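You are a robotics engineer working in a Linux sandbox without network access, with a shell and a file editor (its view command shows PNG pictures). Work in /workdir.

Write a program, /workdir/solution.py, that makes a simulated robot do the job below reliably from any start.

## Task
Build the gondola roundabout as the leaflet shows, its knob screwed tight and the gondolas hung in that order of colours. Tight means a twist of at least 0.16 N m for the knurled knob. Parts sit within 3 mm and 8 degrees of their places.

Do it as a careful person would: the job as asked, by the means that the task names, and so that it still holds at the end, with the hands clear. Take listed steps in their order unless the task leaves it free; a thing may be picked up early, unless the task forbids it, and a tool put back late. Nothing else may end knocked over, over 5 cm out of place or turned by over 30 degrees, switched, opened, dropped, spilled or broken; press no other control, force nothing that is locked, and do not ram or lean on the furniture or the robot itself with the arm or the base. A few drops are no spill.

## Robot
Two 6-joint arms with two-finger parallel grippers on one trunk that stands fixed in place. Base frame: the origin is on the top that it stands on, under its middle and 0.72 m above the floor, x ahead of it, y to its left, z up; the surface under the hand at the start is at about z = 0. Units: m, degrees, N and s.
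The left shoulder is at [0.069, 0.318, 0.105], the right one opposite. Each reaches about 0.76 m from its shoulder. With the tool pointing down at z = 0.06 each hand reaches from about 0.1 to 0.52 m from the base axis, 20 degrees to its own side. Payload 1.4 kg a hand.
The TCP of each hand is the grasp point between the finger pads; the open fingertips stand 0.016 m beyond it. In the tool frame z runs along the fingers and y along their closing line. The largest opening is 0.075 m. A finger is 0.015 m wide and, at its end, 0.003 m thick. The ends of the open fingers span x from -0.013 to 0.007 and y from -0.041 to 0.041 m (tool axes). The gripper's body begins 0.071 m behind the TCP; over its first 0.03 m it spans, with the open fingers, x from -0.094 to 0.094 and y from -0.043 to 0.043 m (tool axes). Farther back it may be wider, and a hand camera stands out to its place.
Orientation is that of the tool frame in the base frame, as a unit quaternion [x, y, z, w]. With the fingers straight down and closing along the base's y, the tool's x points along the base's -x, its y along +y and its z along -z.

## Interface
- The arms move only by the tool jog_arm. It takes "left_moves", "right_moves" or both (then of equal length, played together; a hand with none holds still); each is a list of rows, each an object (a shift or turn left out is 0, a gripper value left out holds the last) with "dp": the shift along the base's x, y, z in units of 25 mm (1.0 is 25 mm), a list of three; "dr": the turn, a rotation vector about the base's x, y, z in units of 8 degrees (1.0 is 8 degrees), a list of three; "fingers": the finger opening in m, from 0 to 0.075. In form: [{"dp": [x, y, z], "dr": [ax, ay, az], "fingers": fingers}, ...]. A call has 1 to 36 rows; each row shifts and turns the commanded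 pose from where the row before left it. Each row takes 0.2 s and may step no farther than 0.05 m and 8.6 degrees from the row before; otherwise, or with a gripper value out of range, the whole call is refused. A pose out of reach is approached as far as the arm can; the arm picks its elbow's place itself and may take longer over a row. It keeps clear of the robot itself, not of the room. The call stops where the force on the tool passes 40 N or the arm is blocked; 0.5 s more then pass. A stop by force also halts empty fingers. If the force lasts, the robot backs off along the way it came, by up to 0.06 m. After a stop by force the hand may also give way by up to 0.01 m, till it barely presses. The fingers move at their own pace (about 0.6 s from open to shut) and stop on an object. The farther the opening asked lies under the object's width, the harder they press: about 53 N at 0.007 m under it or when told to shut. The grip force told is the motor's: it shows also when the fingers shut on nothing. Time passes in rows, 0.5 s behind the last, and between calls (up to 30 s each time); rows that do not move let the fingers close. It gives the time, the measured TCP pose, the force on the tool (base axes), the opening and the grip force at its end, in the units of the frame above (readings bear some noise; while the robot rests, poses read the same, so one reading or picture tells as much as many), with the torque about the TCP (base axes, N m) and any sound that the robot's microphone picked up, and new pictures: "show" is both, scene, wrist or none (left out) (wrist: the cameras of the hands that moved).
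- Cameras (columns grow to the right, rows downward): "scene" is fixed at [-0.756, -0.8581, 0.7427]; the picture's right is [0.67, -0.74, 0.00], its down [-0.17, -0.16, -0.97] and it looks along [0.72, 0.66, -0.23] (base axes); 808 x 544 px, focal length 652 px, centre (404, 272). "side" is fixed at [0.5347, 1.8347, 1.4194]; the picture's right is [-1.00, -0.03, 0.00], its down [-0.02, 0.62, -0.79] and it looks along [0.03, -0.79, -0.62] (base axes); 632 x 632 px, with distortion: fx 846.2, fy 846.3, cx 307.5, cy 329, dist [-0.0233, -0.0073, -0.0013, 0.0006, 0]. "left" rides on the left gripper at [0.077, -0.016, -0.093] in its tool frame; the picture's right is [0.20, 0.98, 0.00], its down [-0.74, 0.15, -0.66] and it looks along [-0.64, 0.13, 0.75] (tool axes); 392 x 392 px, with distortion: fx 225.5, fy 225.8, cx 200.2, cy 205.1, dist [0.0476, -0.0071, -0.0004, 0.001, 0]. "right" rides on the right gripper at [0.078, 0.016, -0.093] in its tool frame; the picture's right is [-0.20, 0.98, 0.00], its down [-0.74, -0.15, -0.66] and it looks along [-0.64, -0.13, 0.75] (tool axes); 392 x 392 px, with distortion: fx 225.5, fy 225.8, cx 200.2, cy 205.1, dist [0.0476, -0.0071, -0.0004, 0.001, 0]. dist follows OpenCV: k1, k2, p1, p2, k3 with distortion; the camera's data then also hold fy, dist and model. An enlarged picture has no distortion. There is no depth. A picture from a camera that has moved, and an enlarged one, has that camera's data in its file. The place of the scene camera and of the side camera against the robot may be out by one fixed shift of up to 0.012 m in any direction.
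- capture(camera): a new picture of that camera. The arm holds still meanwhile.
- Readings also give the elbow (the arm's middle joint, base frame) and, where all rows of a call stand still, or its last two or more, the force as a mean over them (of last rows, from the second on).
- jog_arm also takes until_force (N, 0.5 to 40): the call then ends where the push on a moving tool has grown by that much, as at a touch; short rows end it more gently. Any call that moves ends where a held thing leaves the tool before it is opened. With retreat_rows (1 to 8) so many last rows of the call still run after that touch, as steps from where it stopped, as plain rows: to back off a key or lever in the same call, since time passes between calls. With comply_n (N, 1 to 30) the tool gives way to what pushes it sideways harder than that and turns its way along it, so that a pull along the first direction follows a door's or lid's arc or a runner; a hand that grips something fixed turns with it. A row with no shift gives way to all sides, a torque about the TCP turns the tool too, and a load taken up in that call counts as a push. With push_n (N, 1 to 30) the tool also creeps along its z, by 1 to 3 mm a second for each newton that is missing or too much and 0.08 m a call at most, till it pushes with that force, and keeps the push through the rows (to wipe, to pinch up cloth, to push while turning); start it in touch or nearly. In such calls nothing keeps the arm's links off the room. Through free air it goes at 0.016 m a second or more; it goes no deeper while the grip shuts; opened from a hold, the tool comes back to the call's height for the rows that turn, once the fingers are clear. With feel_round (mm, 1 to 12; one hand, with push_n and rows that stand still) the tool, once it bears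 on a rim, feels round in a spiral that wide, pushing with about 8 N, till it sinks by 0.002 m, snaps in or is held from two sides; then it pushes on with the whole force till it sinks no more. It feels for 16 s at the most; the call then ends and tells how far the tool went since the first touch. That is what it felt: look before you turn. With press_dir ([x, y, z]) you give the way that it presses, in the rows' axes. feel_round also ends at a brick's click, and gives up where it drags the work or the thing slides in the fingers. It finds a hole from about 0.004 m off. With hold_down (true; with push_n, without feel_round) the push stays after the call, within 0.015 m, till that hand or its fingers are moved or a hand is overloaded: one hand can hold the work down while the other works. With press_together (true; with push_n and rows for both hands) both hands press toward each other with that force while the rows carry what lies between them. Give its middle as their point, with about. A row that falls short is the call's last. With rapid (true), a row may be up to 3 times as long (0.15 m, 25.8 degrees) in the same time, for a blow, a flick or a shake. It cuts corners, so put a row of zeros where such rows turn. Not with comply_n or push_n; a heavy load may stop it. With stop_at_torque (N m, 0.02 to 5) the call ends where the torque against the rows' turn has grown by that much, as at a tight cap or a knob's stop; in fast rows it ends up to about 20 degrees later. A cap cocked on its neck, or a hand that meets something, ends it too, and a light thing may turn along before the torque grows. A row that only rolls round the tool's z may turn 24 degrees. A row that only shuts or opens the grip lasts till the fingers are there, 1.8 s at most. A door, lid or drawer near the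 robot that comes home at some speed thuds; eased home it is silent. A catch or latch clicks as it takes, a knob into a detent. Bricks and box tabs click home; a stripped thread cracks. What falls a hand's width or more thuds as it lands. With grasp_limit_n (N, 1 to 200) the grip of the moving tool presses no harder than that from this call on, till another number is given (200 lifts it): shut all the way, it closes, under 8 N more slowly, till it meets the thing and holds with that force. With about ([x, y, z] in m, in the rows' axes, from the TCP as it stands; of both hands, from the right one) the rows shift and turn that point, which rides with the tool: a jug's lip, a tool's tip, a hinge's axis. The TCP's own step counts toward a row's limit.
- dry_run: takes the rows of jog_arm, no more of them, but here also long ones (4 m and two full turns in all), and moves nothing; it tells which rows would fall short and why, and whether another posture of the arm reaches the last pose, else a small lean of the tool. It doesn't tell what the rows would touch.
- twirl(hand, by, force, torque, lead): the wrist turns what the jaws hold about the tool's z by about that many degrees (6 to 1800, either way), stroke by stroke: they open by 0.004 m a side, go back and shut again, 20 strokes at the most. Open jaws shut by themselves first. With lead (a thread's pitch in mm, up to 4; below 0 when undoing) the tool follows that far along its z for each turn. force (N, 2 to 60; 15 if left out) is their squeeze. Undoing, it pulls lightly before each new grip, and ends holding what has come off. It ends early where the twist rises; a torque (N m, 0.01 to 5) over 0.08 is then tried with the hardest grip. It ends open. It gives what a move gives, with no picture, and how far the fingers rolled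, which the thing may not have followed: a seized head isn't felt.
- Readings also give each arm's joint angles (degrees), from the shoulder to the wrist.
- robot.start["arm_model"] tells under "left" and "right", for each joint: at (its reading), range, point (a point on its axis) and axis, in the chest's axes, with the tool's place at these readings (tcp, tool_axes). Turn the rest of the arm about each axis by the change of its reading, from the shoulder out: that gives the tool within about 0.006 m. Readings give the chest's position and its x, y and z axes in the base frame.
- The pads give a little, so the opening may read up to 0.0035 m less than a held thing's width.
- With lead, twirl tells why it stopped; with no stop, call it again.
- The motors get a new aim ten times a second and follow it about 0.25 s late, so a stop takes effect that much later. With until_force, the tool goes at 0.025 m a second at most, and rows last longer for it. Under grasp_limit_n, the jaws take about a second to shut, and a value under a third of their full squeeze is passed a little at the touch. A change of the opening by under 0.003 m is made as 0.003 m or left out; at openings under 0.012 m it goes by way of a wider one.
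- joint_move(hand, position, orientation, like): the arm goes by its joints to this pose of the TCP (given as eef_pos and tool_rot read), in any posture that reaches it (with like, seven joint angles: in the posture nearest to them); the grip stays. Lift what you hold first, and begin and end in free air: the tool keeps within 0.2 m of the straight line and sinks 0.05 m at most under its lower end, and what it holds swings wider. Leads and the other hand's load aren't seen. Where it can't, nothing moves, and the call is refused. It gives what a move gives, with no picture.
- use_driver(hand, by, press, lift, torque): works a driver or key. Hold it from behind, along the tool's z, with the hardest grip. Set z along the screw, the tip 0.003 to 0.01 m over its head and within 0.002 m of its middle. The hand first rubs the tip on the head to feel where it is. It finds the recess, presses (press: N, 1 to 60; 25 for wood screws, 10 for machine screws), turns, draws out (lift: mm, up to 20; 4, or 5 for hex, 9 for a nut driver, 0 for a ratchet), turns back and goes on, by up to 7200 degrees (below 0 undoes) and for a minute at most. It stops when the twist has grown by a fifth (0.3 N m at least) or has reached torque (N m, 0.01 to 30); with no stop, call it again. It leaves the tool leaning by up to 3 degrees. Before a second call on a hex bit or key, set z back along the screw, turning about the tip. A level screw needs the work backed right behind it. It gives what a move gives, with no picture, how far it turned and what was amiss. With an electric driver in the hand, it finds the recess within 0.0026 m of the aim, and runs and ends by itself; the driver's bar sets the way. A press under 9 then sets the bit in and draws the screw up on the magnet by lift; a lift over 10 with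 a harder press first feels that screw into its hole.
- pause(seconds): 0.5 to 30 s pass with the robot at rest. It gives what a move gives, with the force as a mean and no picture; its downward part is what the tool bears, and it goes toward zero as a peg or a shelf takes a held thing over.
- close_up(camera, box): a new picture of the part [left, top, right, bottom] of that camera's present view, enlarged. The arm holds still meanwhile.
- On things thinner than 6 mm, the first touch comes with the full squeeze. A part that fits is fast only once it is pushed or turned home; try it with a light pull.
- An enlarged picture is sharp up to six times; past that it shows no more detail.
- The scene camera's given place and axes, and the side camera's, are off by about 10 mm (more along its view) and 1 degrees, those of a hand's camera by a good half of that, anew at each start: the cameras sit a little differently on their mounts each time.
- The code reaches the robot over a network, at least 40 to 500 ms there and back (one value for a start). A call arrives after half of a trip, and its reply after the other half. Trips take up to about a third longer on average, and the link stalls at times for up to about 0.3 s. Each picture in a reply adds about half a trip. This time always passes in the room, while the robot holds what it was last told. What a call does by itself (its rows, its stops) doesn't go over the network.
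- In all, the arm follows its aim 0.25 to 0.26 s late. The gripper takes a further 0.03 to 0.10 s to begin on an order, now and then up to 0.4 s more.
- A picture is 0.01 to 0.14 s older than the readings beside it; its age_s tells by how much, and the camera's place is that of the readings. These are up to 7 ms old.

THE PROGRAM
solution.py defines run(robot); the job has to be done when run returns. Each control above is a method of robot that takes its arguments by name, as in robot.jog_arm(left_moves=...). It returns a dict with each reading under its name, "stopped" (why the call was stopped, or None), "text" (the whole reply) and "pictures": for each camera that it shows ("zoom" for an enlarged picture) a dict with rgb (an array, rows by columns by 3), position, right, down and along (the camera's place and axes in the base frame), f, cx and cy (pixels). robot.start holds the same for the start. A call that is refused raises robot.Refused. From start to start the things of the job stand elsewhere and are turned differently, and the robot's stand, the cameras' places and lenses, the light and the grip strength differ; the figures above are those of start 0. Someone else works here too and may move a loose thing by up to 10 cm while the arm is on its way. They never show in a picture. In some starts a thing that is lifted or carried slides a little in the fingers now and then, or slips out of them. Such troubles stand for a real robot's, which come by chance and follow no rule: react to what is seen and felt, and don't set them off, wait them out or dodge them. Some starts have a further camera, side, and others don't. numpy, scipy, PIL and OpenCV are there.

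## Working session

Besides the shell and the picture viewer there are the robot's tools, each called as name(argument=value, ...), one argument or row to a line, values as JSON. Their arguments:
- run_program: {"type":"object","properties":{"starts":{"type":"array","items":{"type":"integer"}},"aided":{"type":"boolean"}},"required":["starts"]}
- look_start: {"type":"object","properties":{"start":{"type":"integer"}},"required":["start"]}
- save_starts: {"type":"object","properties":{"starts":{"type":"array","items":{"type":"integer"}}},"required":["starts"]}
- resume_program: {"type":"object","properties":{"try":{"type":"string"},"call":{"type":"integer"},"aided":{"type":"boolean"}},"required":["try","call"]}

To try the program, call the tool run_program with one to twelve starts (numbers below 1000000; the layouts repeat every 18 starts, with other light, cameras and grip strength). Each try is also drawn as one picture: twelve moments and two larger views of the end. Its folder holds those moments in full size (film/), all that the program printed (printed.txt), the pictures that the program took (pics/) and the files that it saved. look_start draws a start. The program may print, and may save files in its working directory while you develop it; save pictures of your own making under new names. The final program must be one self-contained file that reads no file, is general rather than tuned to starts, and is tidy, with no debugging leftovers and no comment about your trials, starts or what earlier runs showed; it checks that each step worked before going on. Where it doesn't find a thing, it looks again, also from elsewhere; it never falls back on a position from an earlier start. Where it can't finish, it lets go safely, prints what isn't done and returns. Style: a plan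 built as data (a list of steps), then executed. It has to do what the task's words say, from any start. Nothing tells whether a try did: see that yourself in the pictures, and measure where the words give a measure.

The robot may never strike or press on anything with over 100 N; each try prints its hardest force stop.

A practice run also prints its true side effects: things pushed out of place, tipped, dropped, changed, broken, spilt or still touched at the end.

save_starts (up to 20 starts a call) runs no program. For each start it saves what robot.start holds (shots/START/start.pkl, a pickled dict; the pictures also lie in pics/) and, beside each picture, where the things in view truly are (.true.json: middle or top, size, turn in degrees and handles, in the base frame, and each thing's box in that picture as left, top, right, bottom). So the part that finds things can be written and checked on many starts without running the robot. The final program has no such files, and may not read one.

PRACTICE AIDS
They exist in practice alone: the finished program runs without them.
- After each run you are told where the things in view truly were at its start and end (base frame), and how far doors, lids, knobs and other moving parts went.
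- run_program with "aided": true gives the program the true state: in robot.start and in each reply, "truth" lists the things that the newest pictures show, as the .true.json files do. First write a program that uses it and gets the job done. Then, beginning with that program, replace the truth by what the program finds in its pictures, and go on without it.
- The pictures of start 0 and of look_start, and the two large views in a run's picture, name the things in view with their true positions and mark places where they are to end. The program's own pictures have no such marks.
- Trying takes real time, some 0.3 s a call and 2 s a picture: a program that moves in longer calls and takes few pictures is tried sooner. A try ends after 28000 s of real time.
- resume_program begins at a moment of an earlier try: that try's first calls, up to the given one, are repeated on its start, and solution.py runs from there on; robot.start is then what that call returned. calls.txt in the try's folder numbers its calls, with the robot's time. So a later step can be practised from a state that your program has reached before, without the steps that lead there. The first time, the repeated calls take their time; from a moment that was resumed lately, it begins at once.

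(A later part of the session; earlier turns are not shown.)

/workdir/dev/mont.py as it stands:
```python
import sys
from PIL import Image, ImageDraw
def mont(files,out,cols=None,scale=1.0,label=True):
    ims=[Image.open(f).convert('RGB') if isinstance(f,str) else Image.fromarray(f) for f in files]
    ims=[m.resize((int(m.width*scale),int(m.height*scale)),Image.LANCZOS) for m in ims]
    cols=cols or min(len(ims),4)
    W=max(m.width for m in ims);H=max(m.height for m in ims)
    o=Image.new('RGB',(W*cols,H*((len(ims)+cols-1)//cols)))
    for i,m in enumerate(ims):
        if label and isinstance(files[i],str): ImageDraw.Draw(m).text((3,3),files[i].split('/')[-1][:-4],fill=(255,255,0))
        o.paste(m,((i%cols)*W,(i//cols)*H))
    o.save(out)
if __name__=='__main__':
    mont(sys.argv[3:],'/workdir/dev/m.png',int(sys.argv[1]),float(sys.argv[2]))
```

```bash
cd /workdir && ls && wc -l src/*.py && ls bak && ls runs | tail -15 && df -h . | tail -1
```

```text
bak
dev
pics
runs
shots
solution.py
src
start0
   250 src/a_geometry.py
   149 src/b_views.py
   103 src/c_shapes.py
   225 src/d_parts.py
   256 src/e_fitting.py
   297 src/f_finding.py
   122 src/g_room.py
   324 src/h_arm.py
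   207 src/i_survey.py
   228 src/j_grasps.py
   281 src/k_handling.py
   402 src/l_steps.py
  2844 total
src_v1
src_v2
src_v3
src_v4
040_start66
040_start67
040_start69
040_start70
040_start71
041_start100
041_start101
041_start103
041_start104
041_start105
041_start107
041_start108
041_start110
041_start112
041_start115
/dev/vda        252G   20G   62G  25% /
```

```bash
cd /workdir && cat dev/t22.py && cat dev/build.py && cat dev/harness.py
```

```text
from lib import *
import io
from lib import _G
def goals(room):
    G={}
    for step in PLAN:
        if isinstance(step,(Tighten,Recheck)): continue
        carrier,seat=step.place(room)
        if isinstance(step,Hang):
            fork=G['wheel'][0]@turn(2,-60*step.fork);P=fork@shift(step.SEAT);G[step.name]=(P,Station(P,fork[:3,:3]@(36*step.OUT+step.LIFT),UP*.025,.006))
        else:
            mark=step.landmark(room);P=room.base.pose@seat;depth=mark.pose[2,3]-P[2,3];above=UP*(min(depth,.036)+.018);G[step.name]=(P,Station(raised(P,max(depth-.036,0)),above,above))
    return G
def found(s):
    S=load(f'/workdir/dev/found{s}.pkl');room=S.room;room.unseen=[]
    for a in S.arms: a.shunned=[];a.way_in=[]
    if room.things['fir 2'].pose is None:
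        t=[t for t in truth(s) if t['tilt']==102][0];P=turn(2,{5:2,11:5}[s])@turn(1,102);room.things['fir 2'].pose=shift(np.array(t['centre'])+{5:(.013,.003,0),11:(0,0,0)}[s]-apply(P,UP*.0345))@P
    return S
def upto(s,name):
    S=found(s);G=goals(S.room)
    for n,(P,g) in G.items():
        if n==name: return S,S.room.things[n],g
        S.room.things[n].pose=P
def ranges(c):
    return ['%s g%d %s'%('LR'[a],g,' '.join('%d:%.0f'%(t,v) for t,v in zip(TILTS,c[a,g].min(-1)) if np.isfinite(v))) for a in range(2) for g in range(c.shape[1]) if np.isfinite(c[a,g]).any()]
if __name__=='__main__':
  for s in map(int,sys.argv[1:]):
    S=found(s);room=S.room;t0=time.time();out=[]
    for n,(final,goal) in goals(room).items():
        part=room.things[n];o=[];worst=0
        for i in range(6):
            _G['log']=io.StringIO()
            try:c=next_carry(room,S.arms,part,goal)
            except Trouble: o.append('NONE');worst=99;break
            g=[int(x[0]) for x in np.nonzero((grasps_of(c.part.kind)[0]==c.tool_in_part).all((-1,-2)))]
            o.append('%s%s%s%s:%.0f(%.0f)'%('' if c.part is part else 'ASIDE '+c.part.name+' ',c.arm.side[0],'' if g[0]==0 else 'g%d/'%g[0],TILTS[g[1]],c.cost,Chooser(room,[c.arm],c.part).costs(c.start)[(0,*g)]));worst=max(worst,c.cost)
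            if c.end is goal:break
            c.part.pose=c.end.pose
        part.pose=final;part.on=room.base
        if worst>8: out.append(n+' '+' '.join(o))
    print(s,'%.0fs'%(time.time()-t0),' | '.join(out),flush=True)
import glob,sys,re,dis,builtins,types
src=''.join(open(f).read() for f in sorted(glob.glob('/workdir/src/*.py')))
if sys.argv[1:]==['final']:
    out=''.join(l for l in src.splitlines(True) if not l.rstrip().endswith('# dev')).rstrip()+'\n'
else:
    out="import os\nos.environ['OPENBLAS_NUM_THREADS']='1'\n"+src+''.join(open('/workdir/dev/'+f+'.py').read()+'\n' for f in ['keys','harness']+sys.argv[1:])
code=compile(out,'solution.py','exec');G={'__name__':'__main__'};exec(code,G)
def walk(c):
    for i in dis.get_instructions(c):
        if i.opname=='LOAD_GLOBAL' and i.argval not in G and not hasattr(builtins,i.argval): print('UNDEFINED',i.argval,'in',c.co_name)
    for k in c.co_consts:
        if isinstance(k,types.CodeType): walk(k)
walk(code)
open('/workdir/solution.py','w').write(out);print(len(out.splitlines()),'lines')
# ---- development harness (never in the final program)
import pickle as _pickle, sys as _sys, time as _time, os as _os, traceback as _tb, io as _io
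cv2.setNumThreads(0)
np.set_printoptions(precision=3,suppress=True,linewidth=220)
class _Pk(_pickle.Pickler):
    def persistent_id(s,o):
        if isinstance(o,type) and globals().get(o.__name__) is o and o.__module__==Kind.__module__: return ('c',o.__name__)
        if isinstance(o,Kind): return ('k',[n for n,k in KINDS.items() if k is o][0])
        if isinstance(o,_Rec): return ('r',0)
class _Un(_pickle.Unpickler):
    def persistent_load(s,p): return {'c':lambda:globals()[p[1]],'k':lambda:KINDS[p[1]],'r':lambda:_G.get('robot')}[p[0]]()
_G={}
def _vstate(v):
    d=dict(v.__dict__);d['cache']={};d['clear']=np.packbits(d['clear']);return d
def _vset(v,d):
    v.__dict__.update(d);v.clear=np.unpackbits(v.clear)[:v.size.prod()].reshape(v.size[::-1]).copy()
View.__getstate__=_vstate;View.__setstate__=_vset
def save(name,obj):
    with open(name+'.pkl','wb') as f: _Pk(f).dump(obj)
def load(path):
    with open(path,'rb') as f: o=_Un(f).load()
    if hasattr(o,'room'):
        o.room.kins=[a.kin for a in o.arms]
        for a in o.arms:
            if not hasattr(a,'shunned'): a.shunned=[];a.way_in=[]
    return o
def debug(*a):
    r=_G.get('robot')
    print(*([f'[{r.n} t{r.t:.0f} c{_time.process_time():.0f}]'] if r else []),*[round(float(x),3) if isinstance(x,(float,np.floating)) else x for x in a],file=_G.get('log',_sys.stdout),flush=True)
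def keep(tag,obj):
    if 'robot' in _G: save(f'k{_G["robot"].n:04d}_{tag}'.replace(' ','_'),obj)
class _Rec:
    def __init__(s,robot): s.r=robot;s.start=robot.start;s.Refused=robot.Refused;s.n=0;s.t=0;s.truth={};s.firs=[];s.last=robot.start
    def __getattr__(s,name):
        def call(**k):
            r=getattr(s.r,name)(**k);s.n+=1;s.t=r.get('time_s',s.t)
            _pickle.dump((s.n,name,k,{a:b for a,b in r.items() if a not in ('pictures','text')},_G.pop('aims',None)),_G['calls']);_G['calls'].flush()
            for t in r.get('truth') or []:
                key=t['name'];old=s.truth.get(key);c=np.array(t['centre'])
                if key=='toy fir':
                    if not any(norm(c-o)<.004 for o in s.firs): s.firs.append(c);old=dict(centre=[0,0,0]) if len(s.firs)>2 else None
                    else: old=None
                if old and norm(c-old['centre'])>.004 and min(norm(c-np.array(s.last[h+'_eef_pos'])) for h in ('left','right'))>.07: debug('TRUTH moved',key,old['centre'],t['centre'],t.get('yaw'),t.get('tilt'))
                s.truth[key]=t
            if 'left_eef_pos' in r: s.last=r
            for a,b in r.items():
                if b and not a.startswith(('left_','right_','chest','text','time','pict','truth','head','left joints','right joints')): debug('NOTE',a,b)
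            return r
        return call
def _begin(robot):
    _G['robot']=_Rec(robot);_G['log']=open('log.txt','w');_G['calls']=open('calls.pkl','wb')
    _G['layout']=int(np.argmin(norm(np.array(KEYS)-np.r_[robot.start['left_eef_pos'],robot.start['right_eef_pos']])))
    return _G['robot']
def resume(robot,path):
    robot=_begin(robot);S=load(path)
    for a in S.arms: a.read(robot.start)
    return S
def resume_found(robot):
    robot=_begin(robot);S=load(f'/workdir/dev/found{_G["lay"]}.pkl');S.room.unseen=[];S.views=[]
    for a in S.arms: a.robot=robot;a.read(robot.start);a.lead=np.zeros(6);a.stickiness=np.zeros((6,2))
    return S
def dmm(a,b):
    by,rot=difference(a,b);return '%s mm %s deg'%(np.round(by/MM,2).tolist(),np.round(rot,2).tolist())
def resume_state(robot,path):
    robot=_begin(robot);H=load(path)
    for a in H.arms: a.robot=robot;a.read(robot.start)
    return H
class Handler: pass
def F(arm): return arm.reply.get(arm.side+'_mean force',arm.reply[arm.side+'_contact_force']),arm.reply[arm.side+'_torque']
```

```bash
cd /workdir && cp -r src bak/src_v5pre && python dev/build.py && cat dev/lib.py | head -40 && cd dev && (timeout 550 python t22.py 0 1 2 3 4 5 6 7 8 > /tmp/a.txt 2>&1 & timeout 550 python t22.py 9 10 11 12 13 14 15 16 17 > /tmp/b.txt 2>&1; wait; cat /tmp/a.txt /tmp/b.txt)
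```

```text
2918 lines
import glob,pickle,sys,os,json,time
os.environ.setdefault('OPENBLAS_NUM_THREADS','1')
sys.path.insert(0,'/workdir/dev')
for _f in sorted(glob.glob('/workdir/src/*.py')): exec(compile(open(_f).read(),_f,'exec'),globals())
for _f in ('keys','harness'): exec(compile(open(f'/workdir/dev/{_f}.py').read(),f'/workdir/dev/{_f}.py','exec'),globals())
from mont import mont
def load_survey(run):
    s=int(run.split('start')[-1]); st=pickle.load(open(f'/workdir/shots/{s}/start.pkl','rb'))
    kins={h:Kinematics(h,st) for h in ('left','right')}
    D=[pickle.load(open(f,'rb')) for f in sorted(glob.glob(run+'/c[lr]*.pkl'))]
    for h,k in kins.items():
        Ms=[inverse(pose_of(d[h+'_eef_pos'],Rotation.from_quat(d[h+'_tool_rot']).as_rotvec(degrees=True)))@camera_pose(d['pic']) for d in D if d['cam']==h]
        k.told_mount=moved(k.told_mount,*np.median([difference(k.told_mount,m) for m in Ms],0));k.set_calibration(np.zeros(20));k.camera_in_tool=k.told_mount
    V=[View(d['pic'],kins[d['cam']],d[d['cam']+'_opening']) for d in D]
    for v in V: v.hide_own_gripper(.012)
    T={}
    for d in D:
        for t in d['truth'] or []: T[(t['name'],tuple(np.round(t['centre'],2)))]=t
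    return kins,V,list(T.values())
def draw(v,items,S=2,n=500):
    im=cv2.resize(v.rgb,None,fx=S,fy=S,interpolation=cv2.INTER_CUBIC)
    for sh,pose in items:
        m=edge_marks(v,sh,pose,n)
        for p in m[1][v.shows(m[1])&(v.depth(apply(pose,m[0]))>.02)]:
            u,w=((p+.5)*S-.5).round().astype(int);im[w,u]=(0,255,255)
    return im
def basecal(s):
    kins,V,T=load_survey(f'/workdir/runs/008_start{s}')
    pose,found=locate_base(V,.009);base=Thing('base',KINDS['base'],pose)
    calibrate(list(kins.values()),[(base,e) for e in found],4)
    for tol in (.003,.001,.0002):
        S=[(base,find_edges(v,base.kind.shape,base.pose,tol,count=500).weigh(base.pose)) for v in V];S=[x for x in S if len(x[1].points)>50]
        calibrate(list(kins.values()),S,2)
    return kins,V,T,base
def ortho(V,frame,z=0,xr=(-.35,.45),yr=(-.85,.7),res=.001):
    G=np.stack(np.meshgrid(np.arange(xr[1],xr[0],-res),np.arange(yr[1],yr[0],-res),z,indexing='ij'),-1)[:,:,0];X=apply(frame,G)
    best=np.zeros(X.shape[:2]);im=np.zeros(X.shape,np.uint8)
    for v in V:
        p=v.project(X);r=X-v.pose[:3,3];w=v.shows(p)*(v.depth(X)>.6*norm(r))*(-unit(r)[...,2]);m=w>best;im[m]=sample(v.rgb,p)[m];best=np.maximum(best,w)
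    for x in np.arange(np.ceil(xr[0]*10+.01)/10,xr[1],.1):
0 18s purple gondola lg1/120:13(2) l72:4(1)
1 20s knob r0:10(1) l30:3(2) | orange gondola lg2/102:14(3) l66:5(1)
2 22s short sleeve r-108:12(2) l90:4(2) | wheel r18:9(1) l48:3(2) | knob r0:10(2) l42:3(1) | blue gondola lg1/114:13(2) l72:4(1) | purple gondola lg1/126:14(2) l72:6(3)
3 16s knob r-30:11(2) l36:3(2)
4 23s long sleeve l-12:8(1) l42:2(1) | short sleeve r12:9(1) l42:3(1) | wheel r42:11(1) | knob r6:10(1) l42:3(2) | red gondola lg2/120:14(2) l54:5(3) | purple gondola lg2/120:13(2) l72:5(2)
5 27s fir 2 l114:24(2) lg1/-54:16(5) | ring r6:10(2) l42:3(2) | knob r-18:11(2) l42:3(2) | orange gondola lg1/102:13(2) l66:5(2)
6 16s red gondola lg1/132:15(4) l72:4(2) | orange gondola lg1/120:14(2) l66:6(2)
7 20s short sleeve r-18:20(12) l42:3(1) | wheel r12:9(1) l48:3(1) | knob r0:9(1) l42:3(1) | blue gondola lg1/120:13(2) l72:5(2)
8 16s ring r-12:11(2) l36:3(2) | red gondola lg2/120:12(2) l60:4(2)
9 21s blue gondola lg1/120:14(2) l72:5(2)
10 17s knob r6:9(1) l36:3(1) | orange gondola lg1/126:14(2) l72:6(3)
11 24s fir 2 l126:25(1) lg1/-54:18(5) | ring r-12:12(2) l36:3(2) | knob r-6:10(2) l36:3(2)
12 19s wheel r42:11(1) | knob r-6:10(2) l48:3(1)
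13 18s short sleeve r12:9(1) l42:3(1) | wheel r42:11(1)
14 21s fir 2 l132:21(3) lg1/60:12(8) | ring r-6:11(2) l42:3(2)
15 19s ring r-18:13(3) l36:3(2) | knob r0:10(2) l36:3(2) | orange gondola lg1/108:15(2) l72:7(4)
16 13s 
17 16s ring l-6:13(4) l42:3(2) | blue gondola lg2/126:14(2) l72:5(2)
```

```bash
cd /workdir && cat src/j_grasps.py src/k_handling.py
```

```text
# ---------------------------------------------------------------- choosing how to hold a part

GAPES = np.array([5.5, 4.2, 3]) * MM   # how far each open finger may stand off a part
TILTS, SPINS = np.arange(-150, 151, 6), np.arange(0, 360, 15)
EXTRA_CARRY = 4.0                      # what setting a part down on the way costs


@dataclass(eq=False)
class Station:
    """A pose at which a part is taken or left."""
    pose: np.ndarray
    laden: np.ndarray   # the shift from there at which the hand, with the part, is in free air
    empty: np.ndarray   # the same for the hand alone
    give: float = 0.0   # how far what carries the part there yields to the fingertips

    @property
    def way(self):
        return np.r_[[self.empty], np.linspace(self.laden, 0, 4)]

    def way_in(self, tool):
        """The laden tool comes in level, if at all, and then goes down to this pose."""
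        return [shift(self.laden) @ tool] + [raised(tool, self.laden[2])] * bool(self.laden[:2].any())


def table_station(kind, pose):
    """A part on the table is reached from straight above."""
    rise = 0.055 if lean(pose) < 45 and kind.height - kind.grips[0][0] > 20 else 0.04
    return Station(pose, UP * rise, UP * rise)


@lru_cache(None)
def grasps_of(kind):
    """By grip, tilt and spin: the tool in the part's frame, the part's width, and whether the hand fits there."""
    heights, widths = np.transpose(kind.grips) * MM
    tools = raised(pointing(SPINS, TILTS[:, None]) @ shift(-PINCH), heights[:, None, None])
    widths = widths[:, None, None] + np.zeros(tools.shape[:3])
    fits = np.ones(widths.shape, bool)
    if kind.shape.period == 180:    # a flag is held by the faces or by the edges of its cloth
        widths[0][:, SPINS % 180 == 90] = FLAG_THICKNESS * MM
        fits[..., SPINS % 90 > 0] = False
    if kind.shape.period == 60:     # the camera is to look down between the wheel's spokes
        fits[..., SPINS % 60 != 30] = False
    for grip, (_, width) in enumerate(kind.grips):
        finger = FINGER_BALLS + (0, width * MM / 2 + 2 * MM, 0, 0)
        hand = np.r_[HAND_BALLS, LEFT_CAMERA_BALLS, finger, finger * (1, -1, 1, 1)]
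        fits[grip] &= gaps_to([kind.solids], placed(tools[grip], hand)).min(-1) > 1.5 * MM
        if heights[grip] > (kind.height - 4) * MM:
            fits[grip, np.abs(TILTS) > 72] = False
    return tools, widths, fits


def strain(arm, tools, station, width, ignore, least_gap=2 * MM):
    """How awkward it is to bring the tool to each of these poses at a station; infinite if it cannot be done."""
    q, hand = arm.kin.joints(shift(station.way)[:, None] @ tools), hand_balls(arm.kin, width + 2 * GAPES[-1])
    hand[hand[:, 3] < 4 * MM, 3] -= station.give
    slack, costs = arm.kin.slack(q).min(0), np.full(len(tools), np.inf)
    for batch in batches(np.flatnonzero((slack > 2) & (np.abs(q[..., 4]).max(0) < 76)), 200):
        batch = batch[arm.clearance(q[-1, batch], hand, ignore, alone=True) > least_gap]
        for some in batches(batch, 60):
            gap = arm.clearance(q[:, some], hand, ignore, alone=True).min(0).clip(least_gap)
            costs[some] = np.where(gap > least_gap, 8 * MM / gap + (9 * MM / gap) ** 2, np.inf)
    return costs + np.nan_to_num(5 / slack.clip(1) + (q[-1, :, 4] / 55) ** 2 + (q[-1, :, 5] / 150) ** 2
                                 + 5 * arm.aversion(q).max(0))


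def opening_for(arm, tool, width, ignore):
    """How wide to open round a part here, so that the fingers clear both the part and what stands round it."""
    q = arm.kin.joints(raised(tool, np.array([0, 0.01, 0.02])))
    gaps = [arm.clearance(np.where(np.isnan(q), arm.q, q), hand_balls(arm.kin, width + 2 * gape), ignore).min() for gape in GAPES]
    return width + 2 * GAPES[np.argmax(np.minimum(gaps, GAPES) + 0.5 * GAPES)]


@dataclass
class Carry:
    """An arm takes a part at one station and brings it to another."""
    part: Thing
    arm: Arm
    tool_in_part: np.ndarray
    width: float
    start: Station
    end: Station
    cost: float


class Chooser:
    """Plans how a part gets to its goal: at once, or set down and taken anew on the way."""

    def __init__(self, room, arms, part, ignore=()):
        self.room, self.arms, self.part, self.kind, self.ignore = room, arms, part, part.kind, [part, *ignore]
        self.tools, self.widths, self.fits = grasps_of(part.kind)

    def costs(self, station):
        """By arm, grip, tilt and spin: how awkward that grasp is at this station."""
        tools = station.pose @ self.tools
        slant = np.abs(tools[..., 2, 1])                    # of the line between the pads
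        thinnest = 8.5 * MM * (lean(station.pose) < 45)     # a peg's stem can be got at only while it lies
        costs = np.full((len(self.arms),) + self.widths.shape, np.inf)
        for own, arm in zip(costs, self.arms):
            for width in np.unique(self.widths[self.widths > thinnest]):
                some = self.fits & (slant < 0.45) & (self.widths == width)
                own[some] = strain(arm, tools[some], station, width, self.ignore)
        costs[:, 1:] += 0.7
        return costs + 10 * slant ** 2

    def start_costs(self, start):
        """A part is taken best so that nothing stands between it and the hand's camera."""
        costs = self.costs(start)
        for own, arm in zip(costs, self.arms):
            able = np.isfinite(own)
            eyes = apply(shift(start.empty) @ start.pose @ self.tools[able], arm.kin.camera_in_tool[:3, 3])
            own[able] += 5 * (gaps_to(self.room.obstacles(self.ignore), sight_lines(eyes, self.part.middle)) < -4 * MM).any(1)
        return costs

    def with_symmetry(self, costs):
        """A part may be left in any pose that looks the same, so each grasp costs as little as the best of its like."""
        like = (SPINS[:, None] - SPINS) % (self.kind.shape.period or 1) == 0
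        return np.where(like, costs[..., None, :], np.inf).min(-1)

    def free_spots(self, count):
        """Level, roomy places for setting the part down, near the middle of the table first."""
        radius, round_about = max(self.kind.shape.reach, 0.03), heading(np.arange(0, 360, 30))
        places = grid(np.arange(0.16, 0.45, 0.01), np.arange(-0.35, 0.6, 0.01), 0.0)
        under, beside = (self.room.level(places[:, None] + round_about * r) for r in (min(radius + 0.012, 0.055), radius + 0.012))
        places[:, 2] = under.min(1).clip(0, TRAY_TOP * MM)
        space = np.min([solid.distances(places + UP * 0.015) for group in self.room.obstacles([self.part]) for solid in group], 0)
        worth = np.minimum(space - radius, 0.05) - 0.15 * norm(places - (0.26, 0.02, 0)) + places[:, 2]
        worth[(np.maximum(under, beside).max(1) > places[:, 2]) | (space < 0.92 * radius + 0.006)] = -np.inf
        for _ in range(count):
            if np.isfinite(worth.max()):
                spot = places[worth.argmax()]
                worth[norm(places - spot) < 0.09] = -np.inf
                yield spot

    def relays(self, spot):
        """The stations at which the part could rest on this spot, the safest first."""
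        kind = self.kind
        poses = list(upright(spot, np.arange(0, kind.shape.period or 1, max(kind.shape.period // 4, 1))))
        if kind.lying and (self.part.pose is None or lean(self.part.pose) > 45 or not kind.steady):
            lying = raised(turn(2, np.arange(0, 360, 30)) @ turn(1, kind.lying[0]), kind.lying[1] * MM)
            poses += list(shift(spot - apply(lying, kind.shape.middle) * LEVEL) @ lying)
        return sorted((table_station(kind, pose) for pose in poses
                       if gaps_to(self.room.obstacles([self.part]), placed(pose, kind.balls)).min() > 6 * MM), key=self.toll)

    def toll(self, relay):
        """What it costs to set the part down there: a peg that is stood on the table may topple."""
        return EXTRA_CARRY * (1 if self.kind.steady or lean(relay.pose) > 45 else 8)

    def final_costs(self, goal):
        """At the goal a part is held by its upper end, best by the nearer arm and so that the camera sees under it."""
        costs, reaches = self.costs(goal), np.array([norm(goal.pose[:3, 3] - arm.kin.foot) for arm in self.arms])
        costs[:, [height < 0.4 * self.kind.height for height, _ in self.kind.grips]] = np.inf
        aside = norm(apply(self.tools, self.arms[0].kin.camera_in_tool[:3, 3] * (1, 0, 1))[..., :2])
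        return costs + 20 * (1 - aside / 0.065).clip(0) + 40 * (reaches - reaches.min())[:, None, None, None]

    def best(self, start, plans):
        """The cheapest carry; plans holds the costs of all grasps for each station that it may end at."""
        end = min(plans, key=lambda station: plans[station].min())
        number, *grasp = np.unravel_index(plans[end].argmin(), plans[end].shape)
        debug("carry", self.part.name, self.arms[number].side, "grip", grasp[0], "tilt", TILTS[grasp[1]], "cost", plans[end].min(), self.costs(start)[(number, *grasp)], (end.pose[:3, 3], end.pose[:3, 2]))  # dev
        return Carry(self.part, self.arms[number], self.tools[tuple(grasp)], self.widths[tuple(grasp)], start, end, plans[end].min())

    def first_carry(self, goal):
        """The first carry of the best plan. A part that sits badly in its place is taken out the way it came in."""
        start = replace(goal, pose=self.part.pose) if self.part.on else table_station(self.kind, self.part.pose)
        first, last = self.start_costs(start), self.with_symmetry(self.final_costs(goal))
        plans, takes = {goal: first + last}, {}
        for spot, detours in zip(self.free_spots(5), (1.5, 3, 6, 15, 30)):
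            enough = first.min() + last.min() + detours * EXTRA_CARRY
            if min(total.min() for total in plans.values()) <= enough:
                break
            takes.update({relay: self.costs(relay) for relay in self.relays(spot)})
            leaves = {relay: self.with_symmetry(costs) + self.toll(relay) for relay, costs in takes.items()}
            onward = np.min([last] + [leaves[relay] + (takes[relay] + last).min() for relay in takes], 0)
            plans.update({relay: first + leaves[relay] + (takes[relay] + onward).min() for relay in takes})
        return self.best(start, plans)

    def carry_aside(self):
        start = table_station(self.kind, self.part.pose)
        first, relays = self.start_costs(start), [relay for spot in self.free_spots(2) for relay in self.relays(spot)]
        plans = {relay: first + self.with_symmetry(self.costs(relay)) + self.toll(relay) for relay in relays}
        return self.best(start, plans or {start: first + np.inf})


def next_carry(room, arms, part, goal):
    """What to carry next so as to bring a part to its goal: the part, or a loose neighbour that is in the way."""
    def distance(other):
        return min(norm(other.middle - part.middle), norm(other.middle - goal.pose[:3, 3]))

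    def cost_without(others):
        return Chooser(room, arms, part, others).first_carry(goal).cost + 1.5 * EXTRA_CARRY * len(others)

    carry = Chooser(room, arms, part).first_carry(goal)
    near = [other for other in room.parts if other is not part and other.pose is not None and not other.on and distance(other) < 0.2]
    if near and carry.cost > 6 * EXTRA_CARRY:
        cost = cost_without(near)
        for other in sorted(near, key=distance, reverse=True):
            fewer = [one for one in near if one is not other]
            if cost - 1.5 * EXTRA_CARRY * len(fewer) < carry.cost:
                cost, near = min((cost, near), (cost_without(fewer), fewer), key=lambda choice: choice[0])
        if cost < carry.cost:
            asides = [Chooser(room, arms, other).carry_aside() for other in near]
            carry = min([carry, *asides], key=lambda one: one.cost)
    return carry


def pushes(room, arms, part):
    """Yields ways to push a part along the table: the cost, the arm, the tool's pose behind the part, and its stroke."""
    kind, chooser = part.kind, Chooser(room, arms, part)
    skin = apply(part.pose, kind.balls[:, :3]) - part.middle
    attitudes = (pointing(SPINS, np.arange(0, 75, 12)[:, None]) @ turn(2, SPINS[::3, None, None])).reshape(-1, 4, 4)
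    for way, length in itertools.product(heading(SPINS), (0.04, 0.07, 0.1, 0.13)):
        track = shift(np.linspace(0.01 * way, length * way, 12)) @ part.pose
        here, there = room.level(part.middle + np.outer((0, length), way))
        gaps = gaps_to(room.obstacles([part]) + room.floor(), placed(track, kind.balls))
        if gaps.min() < -3 * MM or there < min(here, TRAY_TOP * MM):
            continue
        tip = part.middle + way * ((skin @ way).min() - 14 * MM) + UP * max(skin[:, 2].min() + 7 * MM, -3 * MM)
        tools = shift(tip) @ attitudes @ shift(-PINCH)
        stroke = Station(part.pose, (length + 8 * MM) * way, UP * 0.015 - 0.01 * way)
        for arm in arms:
            costs = strain(arm, tools, stroke, 0.0, [part])
            costs[gaps_to([part.solids], placed(tools, hand_balls(arm.kin, 0.0))).min(-1) < 2 * MM] = np.inf
            if np.isfinite(costs.min()):
                grasp_cost = chooser.costs(table_station(kind, raised(track[-1], there - here))).min()
                push_again = 120 - 500 * min(norm((track[-1] - room.base.pose)[:2, 3]), 0.15)
                yield costs.min() + 20 * length + min(grasp_cost, push_again), arm, tools[costs.argmin()], stroke


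# ---------------------------------------------------------------- taking, carrying and leaving a part

FULL_GRIP, LIGHT_GRIP = 200, 8


def variants(shape, pose, spins, tip):
    """The pose spun about its middle by each of these angles, both upright and tipped to all sides."""
    tips = [pose_of((0, 0, 0), rotvec) for rotvec in [(0, 0, 0), *(tip * heading(np.arange(0, 360, 60)))]]
    turns = (tips @ turn(2, np.array(spins)[:, None])).reshape(-1, 4, 4)
    return upright(apply(pose, shape.middle), bearing(pose[:3, 0])) @ turns @ shift(-shape.middle)


def wobbled(shape, pose):
    return variants(shape, pose, np.arange(-18, 19, 3), 3)


def sight(arm, thing):
    """Makes sure that a thing is about where it should be. Returns its pose as this arm sees it."""
    shape, others, pose = thing.kind.shape, arm.room.shapes([thing]), thing.pose
    view = arm.look(thing.middle, shape.reach + 0.015)
    off, ray = slide_across(view, shape, [pose], 12 * MM, others)[1][0], unit(thing.middle - view.pose[:3, 3])
    off -= ray * np.dot(off * ray, (1, 1, 5)) / np.dot(ray * ray, (1, 1, 5))    # rather aside than higher or lower
    spread = (MM, MM, 0.4 * MM) + ((2, 2, 4) if thing.on else (0.5, 0.5, 4))
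    found = fit([view], shape, shift(off) @ pose, spread, others, tolerance=1.5 * MM, count=400)
    debug("sight", thing.name, found.score, found.edges, found.colour, found.shown, dmm(pose, found.pose))  # dev
    keep("sight " + thing.name, (view, pose, found.pose))  # dev
    if found.score < thing.kind.likely:
        raise Trouble(f"the {thing.name} is not where it should be")
    return found.pose


def take(carry):
    part, arm, station = carry.part, carry.arm, carry.start
    opening = opening_for(arm, part.pose @ carry.tool_in_part, carry.width, [part])
    arm.set_fingers(opening)
    arm.go(arm.kin.joints(shift(station.empty) @ part.pose @ carry.tool_in_part))
    with suppress(Trouble if part.on else ()):    # a fitted part has just been inspected
        part.pose = sight(arm, part)
    tool, arm.way_in = part.pose @ carry.tool_in_part, [arm.tool]
    if opening < carry.width + 2 * GAPES[0]:
        arm.line(shift(0.6 * station.empty) @ tool, 0.04)
        arm.settle(shift(0.6 * station.empty) @ tool, gauge=np.diag([1, 1, 0.3]) / (1.5 * MM))
    arm.line(tool, 0.04)
    debug("down", dmm(tool, arm.tool), opening)  # dev
    arm.settle(tool)
    arm.set_fingers(0.0, grasp_limit_n=FULL_GRIP)
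    debug("gripped", arm.opening, carry.width, arm.reply[arm.side + "_gripper_force"], dmm(tool, arm.tool))  # dev
    if not 0.75 * carry.width - 2.5 * MM < arm.opening < carry.width + 4 * MM:
        arm.set_fingers(opening)
        raise Trouble(f"the fingers did not close on the {part.name}")
    in_tool = inverse(arm.tool) @ part.pose
    in_tool[1, 3] -= apply(in_tool @ carry.tool_in_part, PINCH)[1]    # the fingers centre it
    arm.load, arm.load_in_tool, arm.way_in = part, in_tool, station.way_in(arm.tool)
    part.pose = part.on = None
    arm.back_out()


def deliver(arm, station):
    """Brings the held part to the start of its way into a station. Returns the station, turned as suits the arm."""
    spins = turn(2, np.arange(0, 360, arm.load.kind.shape.period or 5))
    tools = station.pose @ spins @ inverse(arm.load_in_tool)
    costs = strain(arm, tools, station, arm.opening, [], least_gap=0.5 * MM)
    if np.isinf(costs.min()):
        raise Trouble(f"the {arm.load.name} cannot be brought there as it is held")
    arm.go(arm.kin.joints(shift(station.laden) @ tools[costs.argmin()]))
    return replace(station, pose=station.pose @ spins[costs.argmin()])


def let_go(arm, pose, refuge, on=None):
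    """Leaves the held part, which comes to rest in this pose, and withdraws the tool to refuge."""
    arm.relax()
    arm.set_fingers(opening_for(arm, arm.tool, arm.opening + MM, []), grasp_limit_n=FULL_GRIP)
    arm.load.pose, arm.load.on = pose, on
    arm.load, arm.way_in = None, [refuge]
    arm.back_out()


def set_down(arm, station):
    tool, arm.way_in = station.pose @ inverse(arm.load_in_tool), [arm.tool]
    arm.line(raised(tool, -2 * MM), 0.03, partly=True)
    debug("set down", dmm(tool, arm.tool), arm.reply[arm.side + "_contact_force"])  # dev
    let_go(arm, moved(station.pose, difference(tool, arm.tool)[0] * LEVEL), shift(station.empty) @ arm.tool)


def put_away(arm):
    """Sets down whatever the arm holds on any free spot: so that it rests well, or else just as it is held."""
    chooser, kind, held = Chooser(arm.room, [arm], arm.load), arm.load.kind, arm.tool @ arm.load_in_tool
    spots, skin = list(chooser.free_spots(10)), apply(held, kind.balls[:, :3])
    bottom = np.r_[skin.mean(0)[:2], skin[:, 2].min()]
    for station in ([relay for spot in spots for relay in chooser.relays(spot)]
                    + [table_station(kind, shift(spot - bottom) @ held) for spot in spots]):
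        with suppress(Trouble):
            if arm.load:
                set_down(arm, deliver(arm, station))
    if arm.load:
        raise Trouble(f"the {arm.load.name} could not be set down")


def push_clear(arms, part):
    """Pushes a part to a freer place with the shut fingertips, if that can be done. It has to be found again afterwards."""
    choices = list(pushes(arms[0].room, arms, part))
    if choices:
        _, arm, tool, stroke = min(choices, key=lambda choice: choice[0])
        debug("push", _, arm.side, tool[:3, 2], tool[:3, 0], stroke.laden)  # dev
        arm.set_fingers(0.0)
        arm.go(arm.kin.joints(shift(stroke.empty) @ tool))
        arm.way_in = [arm.tool, tool]
        arm.line(tool, 0.04)
        arm.line(shift(stroke.laden) @ tool, 0.02, partly=True)
        part.pose = shift(stroke.laden) @ part.pose
        arm.back_out()


def fetch(arms, part, goal):
    """Brings a part to the start of its way into the goal. Returns the arm that holds it, and the goal as turned."""
    for _ in range(7):
        carry = next_carry(arms[0].room, arms, part, goal)
        if np.isinf(carry.cost):
            if not part.on:
                push_clear(arms, part)
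            raise Trouble(f"the {part.name} could not be gripped where it was")
        take(carry)
        station = deliver(carry.arm, carry.end)
        if carry.end is goal:
            return carry.arm, station
        set_down(carry.arm, station)
    raise Trouble(f"the {part.name} could not be brought to its place")


@dataclass
class Landmark:
    """What a part is measured against."""
    shape: Shape
    pose: np.ndarray
    owner: Thing
    focus: tuple = (0, 0, 0.012)    # the middle and the radius of what the cameras are to show
    radius: float = 0.045

    def align(self, views, others):
        """Shifts the cameras of these pictures till they show it in its place. Returns its pose, which may have wobbled."""
        poses = wobbled(self.shape, self.pose) if self.owner.kind.wobbles else [self.pose]
        scores, shifts = zip(*(slide_across(view, self.shape, poses, 9 * MM, others) for view in views))
        best = np.sum(scores, 0).argmax()
        for view, off in zip(views, shifts):
            view.pose = moved(view.pose, -off[best])
        return poses[best]

    def fit_with(self, views, own_pose, shape, pose, others):
        """The fits of a shape that is about at this pose, and of the landmark. The cameras are shifted to suit them."""
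        loose = self.owner.kind.wobbles
        spreads = [[4 * MM] * 3 + [6, 6, 6 if shape.period else 1e-3], [1e-6] * 3 + [2 if loose else 1e-3] * 3]
        return fit_together(views, (shape, self.shape), (pose, own_pose), spreads, others, (1 + loose) * MM)

    def note(self, room, pose):
        room.move(self.owner, pose @ inverse(self.pose) @ self.owner.pose)
        self.pose = pose


class Watch:
    """Both hands' cameras on a landmark, beside which one hand holds a part."""

    def __init__(self, arm, station, landmark):
        self.arm, self.part, self.mark = arm, arm.load, landmark
        self.attitude, self.last_merit = turn(2, bearing((inverse(landmark.pose) @ station.pose)[:3, 0])), np.inf
        focus = apply(landmark.pose, landmark.focus)
        own, outward = unit((focus - arm.kin.camera(arm.q)[:3, 3]) * LEVEL), (focus - arm.room.base.pose[:3, 3]) * LEVEL
        steepest = 7.5 / self.part.kind.radius    # the slope from which the part hides what is under it

        def dislike(rays):
            slope, way = -unit(rays)[:, 2], unit(rays * LEVEL)
            behind_mast = (way @ outward > 0.01) & (norm(np.cross(way, outward)) < 0.035)
            return (4 * np.abs(norm(rays) - 0.2) + 2 * (way @ own + 0.25) ** 2 + 3 * (slope - 0.2) ** 2
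                    + np.clip(6 * (slope - steepest), 0, 0.6) + behind_mast)

        postures = arm.kin.joints(shift(station.way) @ station.pose @ inverse(arm.load_in_tool))
        if not arm.other.face([focus], landmark.radius, dislike, ignore=[landmark.owner], avoid=postures):
            raise Trouble(f"the {arm.other.side} hand cannot see the place")

    def fit(self, views, afresh):
        """The fits of the part and of the landmark, and the pictures with their cameras shifted to suit them."""
        arm, mark, shape = self.arm, self.mark, self.part.kind.shape
        views, others = [copy.copy(view) for view in views], arm.room.shapes([mark.owner])
        pose, mark_pose = arm.tool @ arm.load_in_tool, mark.pose
        if afresh:
            mark_pose = mark.align(views, [(shape, pose), *others])
            tool = views[-1].pose @ inverse(arm.kin.camera_in_tool)
            swings = tool @ shift(PINCH) @ turn(1, np.arange(-20, 21, 4)) @ shift(-PINCH) @ arm.load_in_tool
            slips = level_shifts(10 * MM, 0.6 * MM) @ tool[:3, [0, 2, 1]].T
            pose = best_slide(views, shape, swings, slips, [(mark.shape, mark_pose), *others], blur=3)[1]
        return *mark.fit_with(views, mark_pose, shape, pose, others), views

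    @staticmethod
    def merit(fits):
        found, beside, _ = fits
        return found.score * found.weakest * beside.score

    def measure(self, point=(0, 0, 0)):
        """Where a point of the held part is in the landmark's frame. Each arm's model is shifted to agree."""
        arm, mark = self.arm, self.mark
        views = [looker.look(apply(mark.pose, mark.focus), mark.radius) for looker in (arm.other, arm)]
        _views = views  # dev
        fits = [self.fit(views, afresh=False)]
        if self.merit(fits[0]) < 0.75 * self.last_merit:
            fits.append(self.fit(views, afresh=True))
        found, beside, views = best = max(fits, key=self.merit)
        keep("measure " + self.part.name, (_views, arm.tool, arm.load_in_tool, mark, best))  # dev
        debug("measure", [(round(float(a.score), 2), round(float(a.weakest), 2), round(float(b.score), 2)) for a, b, _ in fits], dmm(arm.tool @ arm.load_in_tool, found.pose), [((v.pose - v.kin.camera(v.q))[:3, 3] / MM).round(1).tolist() for v in views], difference(mark.pose, beside.pose)[1].round(1))  # dev
        if min(found.score, found.weakest, beside.score) < 0.75 * LIKELY:
            raise Trouble(f"the {self.part.name} and its place are not both to be seen")
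        self.last_merit = self.merit(best)
        for view in views:
            view.kin.stand = moved(view.kin.stand, (view.pose - view.kin.camera(view.q))[:3, 3])
        mark.note(arm.room, beside.pose)
        arm.load_in_tool = inverse(arm.tool) @ found.pose
        return apply(inverse(mark.pose) @ found.pose, point)

    def tool_for(self, foot):
        """The tool's pose when the part stands straight with its foot here in the landmark's frame."""
        return self.mark.pose @ shift(foot) @ self.attitude @ inverse(self.arm.load_in_tool)

    def line_up(self, foot, allowed, point=np.zeros(3), guided=False):
        """Brings the part's foot there, till a point of it is off by less than allowed along the landmark's axes.

        A guided part runs in a slot, so it is neither turned nor moved along the landmark's y.
        """
        arm = self.arm
        for leeway in np.linspace(0.8, 1.7, 10).clip(1):
            miss = (self.measure(point) - foot - point) * (1, not guided, 1)
            goal = moved(arm.tool, -self.mark.pose[:3, :3] @ miss) if guided else self.tool_for(foot)
            skew = norm(difference(arm.tool, goal)[1])
            debug("  miss", miss / MM, skew)  # dev
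            if norm(miss / allowed) < leeway and skew < (3 if self.part.kind.steady else 2) * leeway:
                return
            if norm(miss) > 3 * MM or skew > 2:
                arm.line(goal, 0.025)
            arm.settle(goal, apply(arm.load_in_tool, point), 1.6 * (self.mark.pose[:3, :3] / allowed).T)
        raise Trouble(f"the {self.part.name} could not be lined up")


def views_round(arms, part, mark):
    """Pictures of a fitted part from two sides, and from high enough to show the top of what carries it."""
    views, focus = [], apply(mark.pose, mark.focus)
    top = focus + UP * abs(part.middle[2] - focus[2])

    def dislike(rays):
        return (4 * np.abs(norm(rays) - 0.12 - 1.3 * mark.radius) + 7 * (unit(rays)[:, 2] + 0.42) ** 2
                + 2 * sum((unit(rays) @ unit(focus - view.pose[:3, 3])) ** 4 for view in views))

    for arm in arms * 2:
        if len(views) < 2 and arm.face([top, focus], 0.6 * mark.radius, dislike, ignore=[part, arm.room.base]):
            views.append(arm.look(focus, mark.radius))
    if len(views) < 2:
        raise Trouble(f"the {part.name} cannot be looked at")
    return views


def measure_fitted(views, room, part, mark):
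    """The fits of a part that should be at its pose, and of what carries it."""
    kind, others = part.kind, room.shapes([part, part.on])
    mark_pose = mark.align(views, [(kind.shape, part.pose), *others])
    poses = wobbled(kind.shape, part.pose) if kind.wobbles else variants(kind.shape, part.pose, [0], kind.play)
    shifts = np.concatenate([level_shifts(7 * MM, MM) + UP * up for up in np.arange(-4, 7) * MM])
    pose = best_slide(views, kind.shape, poses, shifts, [(mark.shape, mark_pose), *others], blur=2)[1]
    return mark.fit_with(views, mark_pose, kind.shape, pose, others)


def inspect(arms, part, mark):
    """Measures where a fitted part is beside a landmark on what carries it. Tells whether it is seen there at all."""
    room, rise = arms[0].room, apply(inverse(part.on.pose), part.middle)[2] - part.on.kind.height * MM
    mark = replace(mark, focus=apply(inverse(mark.pose), part.middle - UP * rise / 2),
                   radius=abs(rise) / 2 + min(part.kind.shape.reach, 0.04) + 0.035)
    views = views_round(arms, part, mark)
    keep("inspect " + part.name, (views, mark, part.pose))  # dev
    found, beside = measure_fitted(views, room, part, mark)
    debug("inspect", part.name, found.score, beside.edges, beside.shown, difference(mark.pose, beside.pose)[1].round(1), [unit(part.middle - v.pose[:3, 3])[2].round(2) for v in views])  # dev
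    seen = found.score > part.kind.likely and beside.edges > LIKELY
    if seen:
        mark.note(room, beside.pose)
        part.pose = found.pose
    return seen
```

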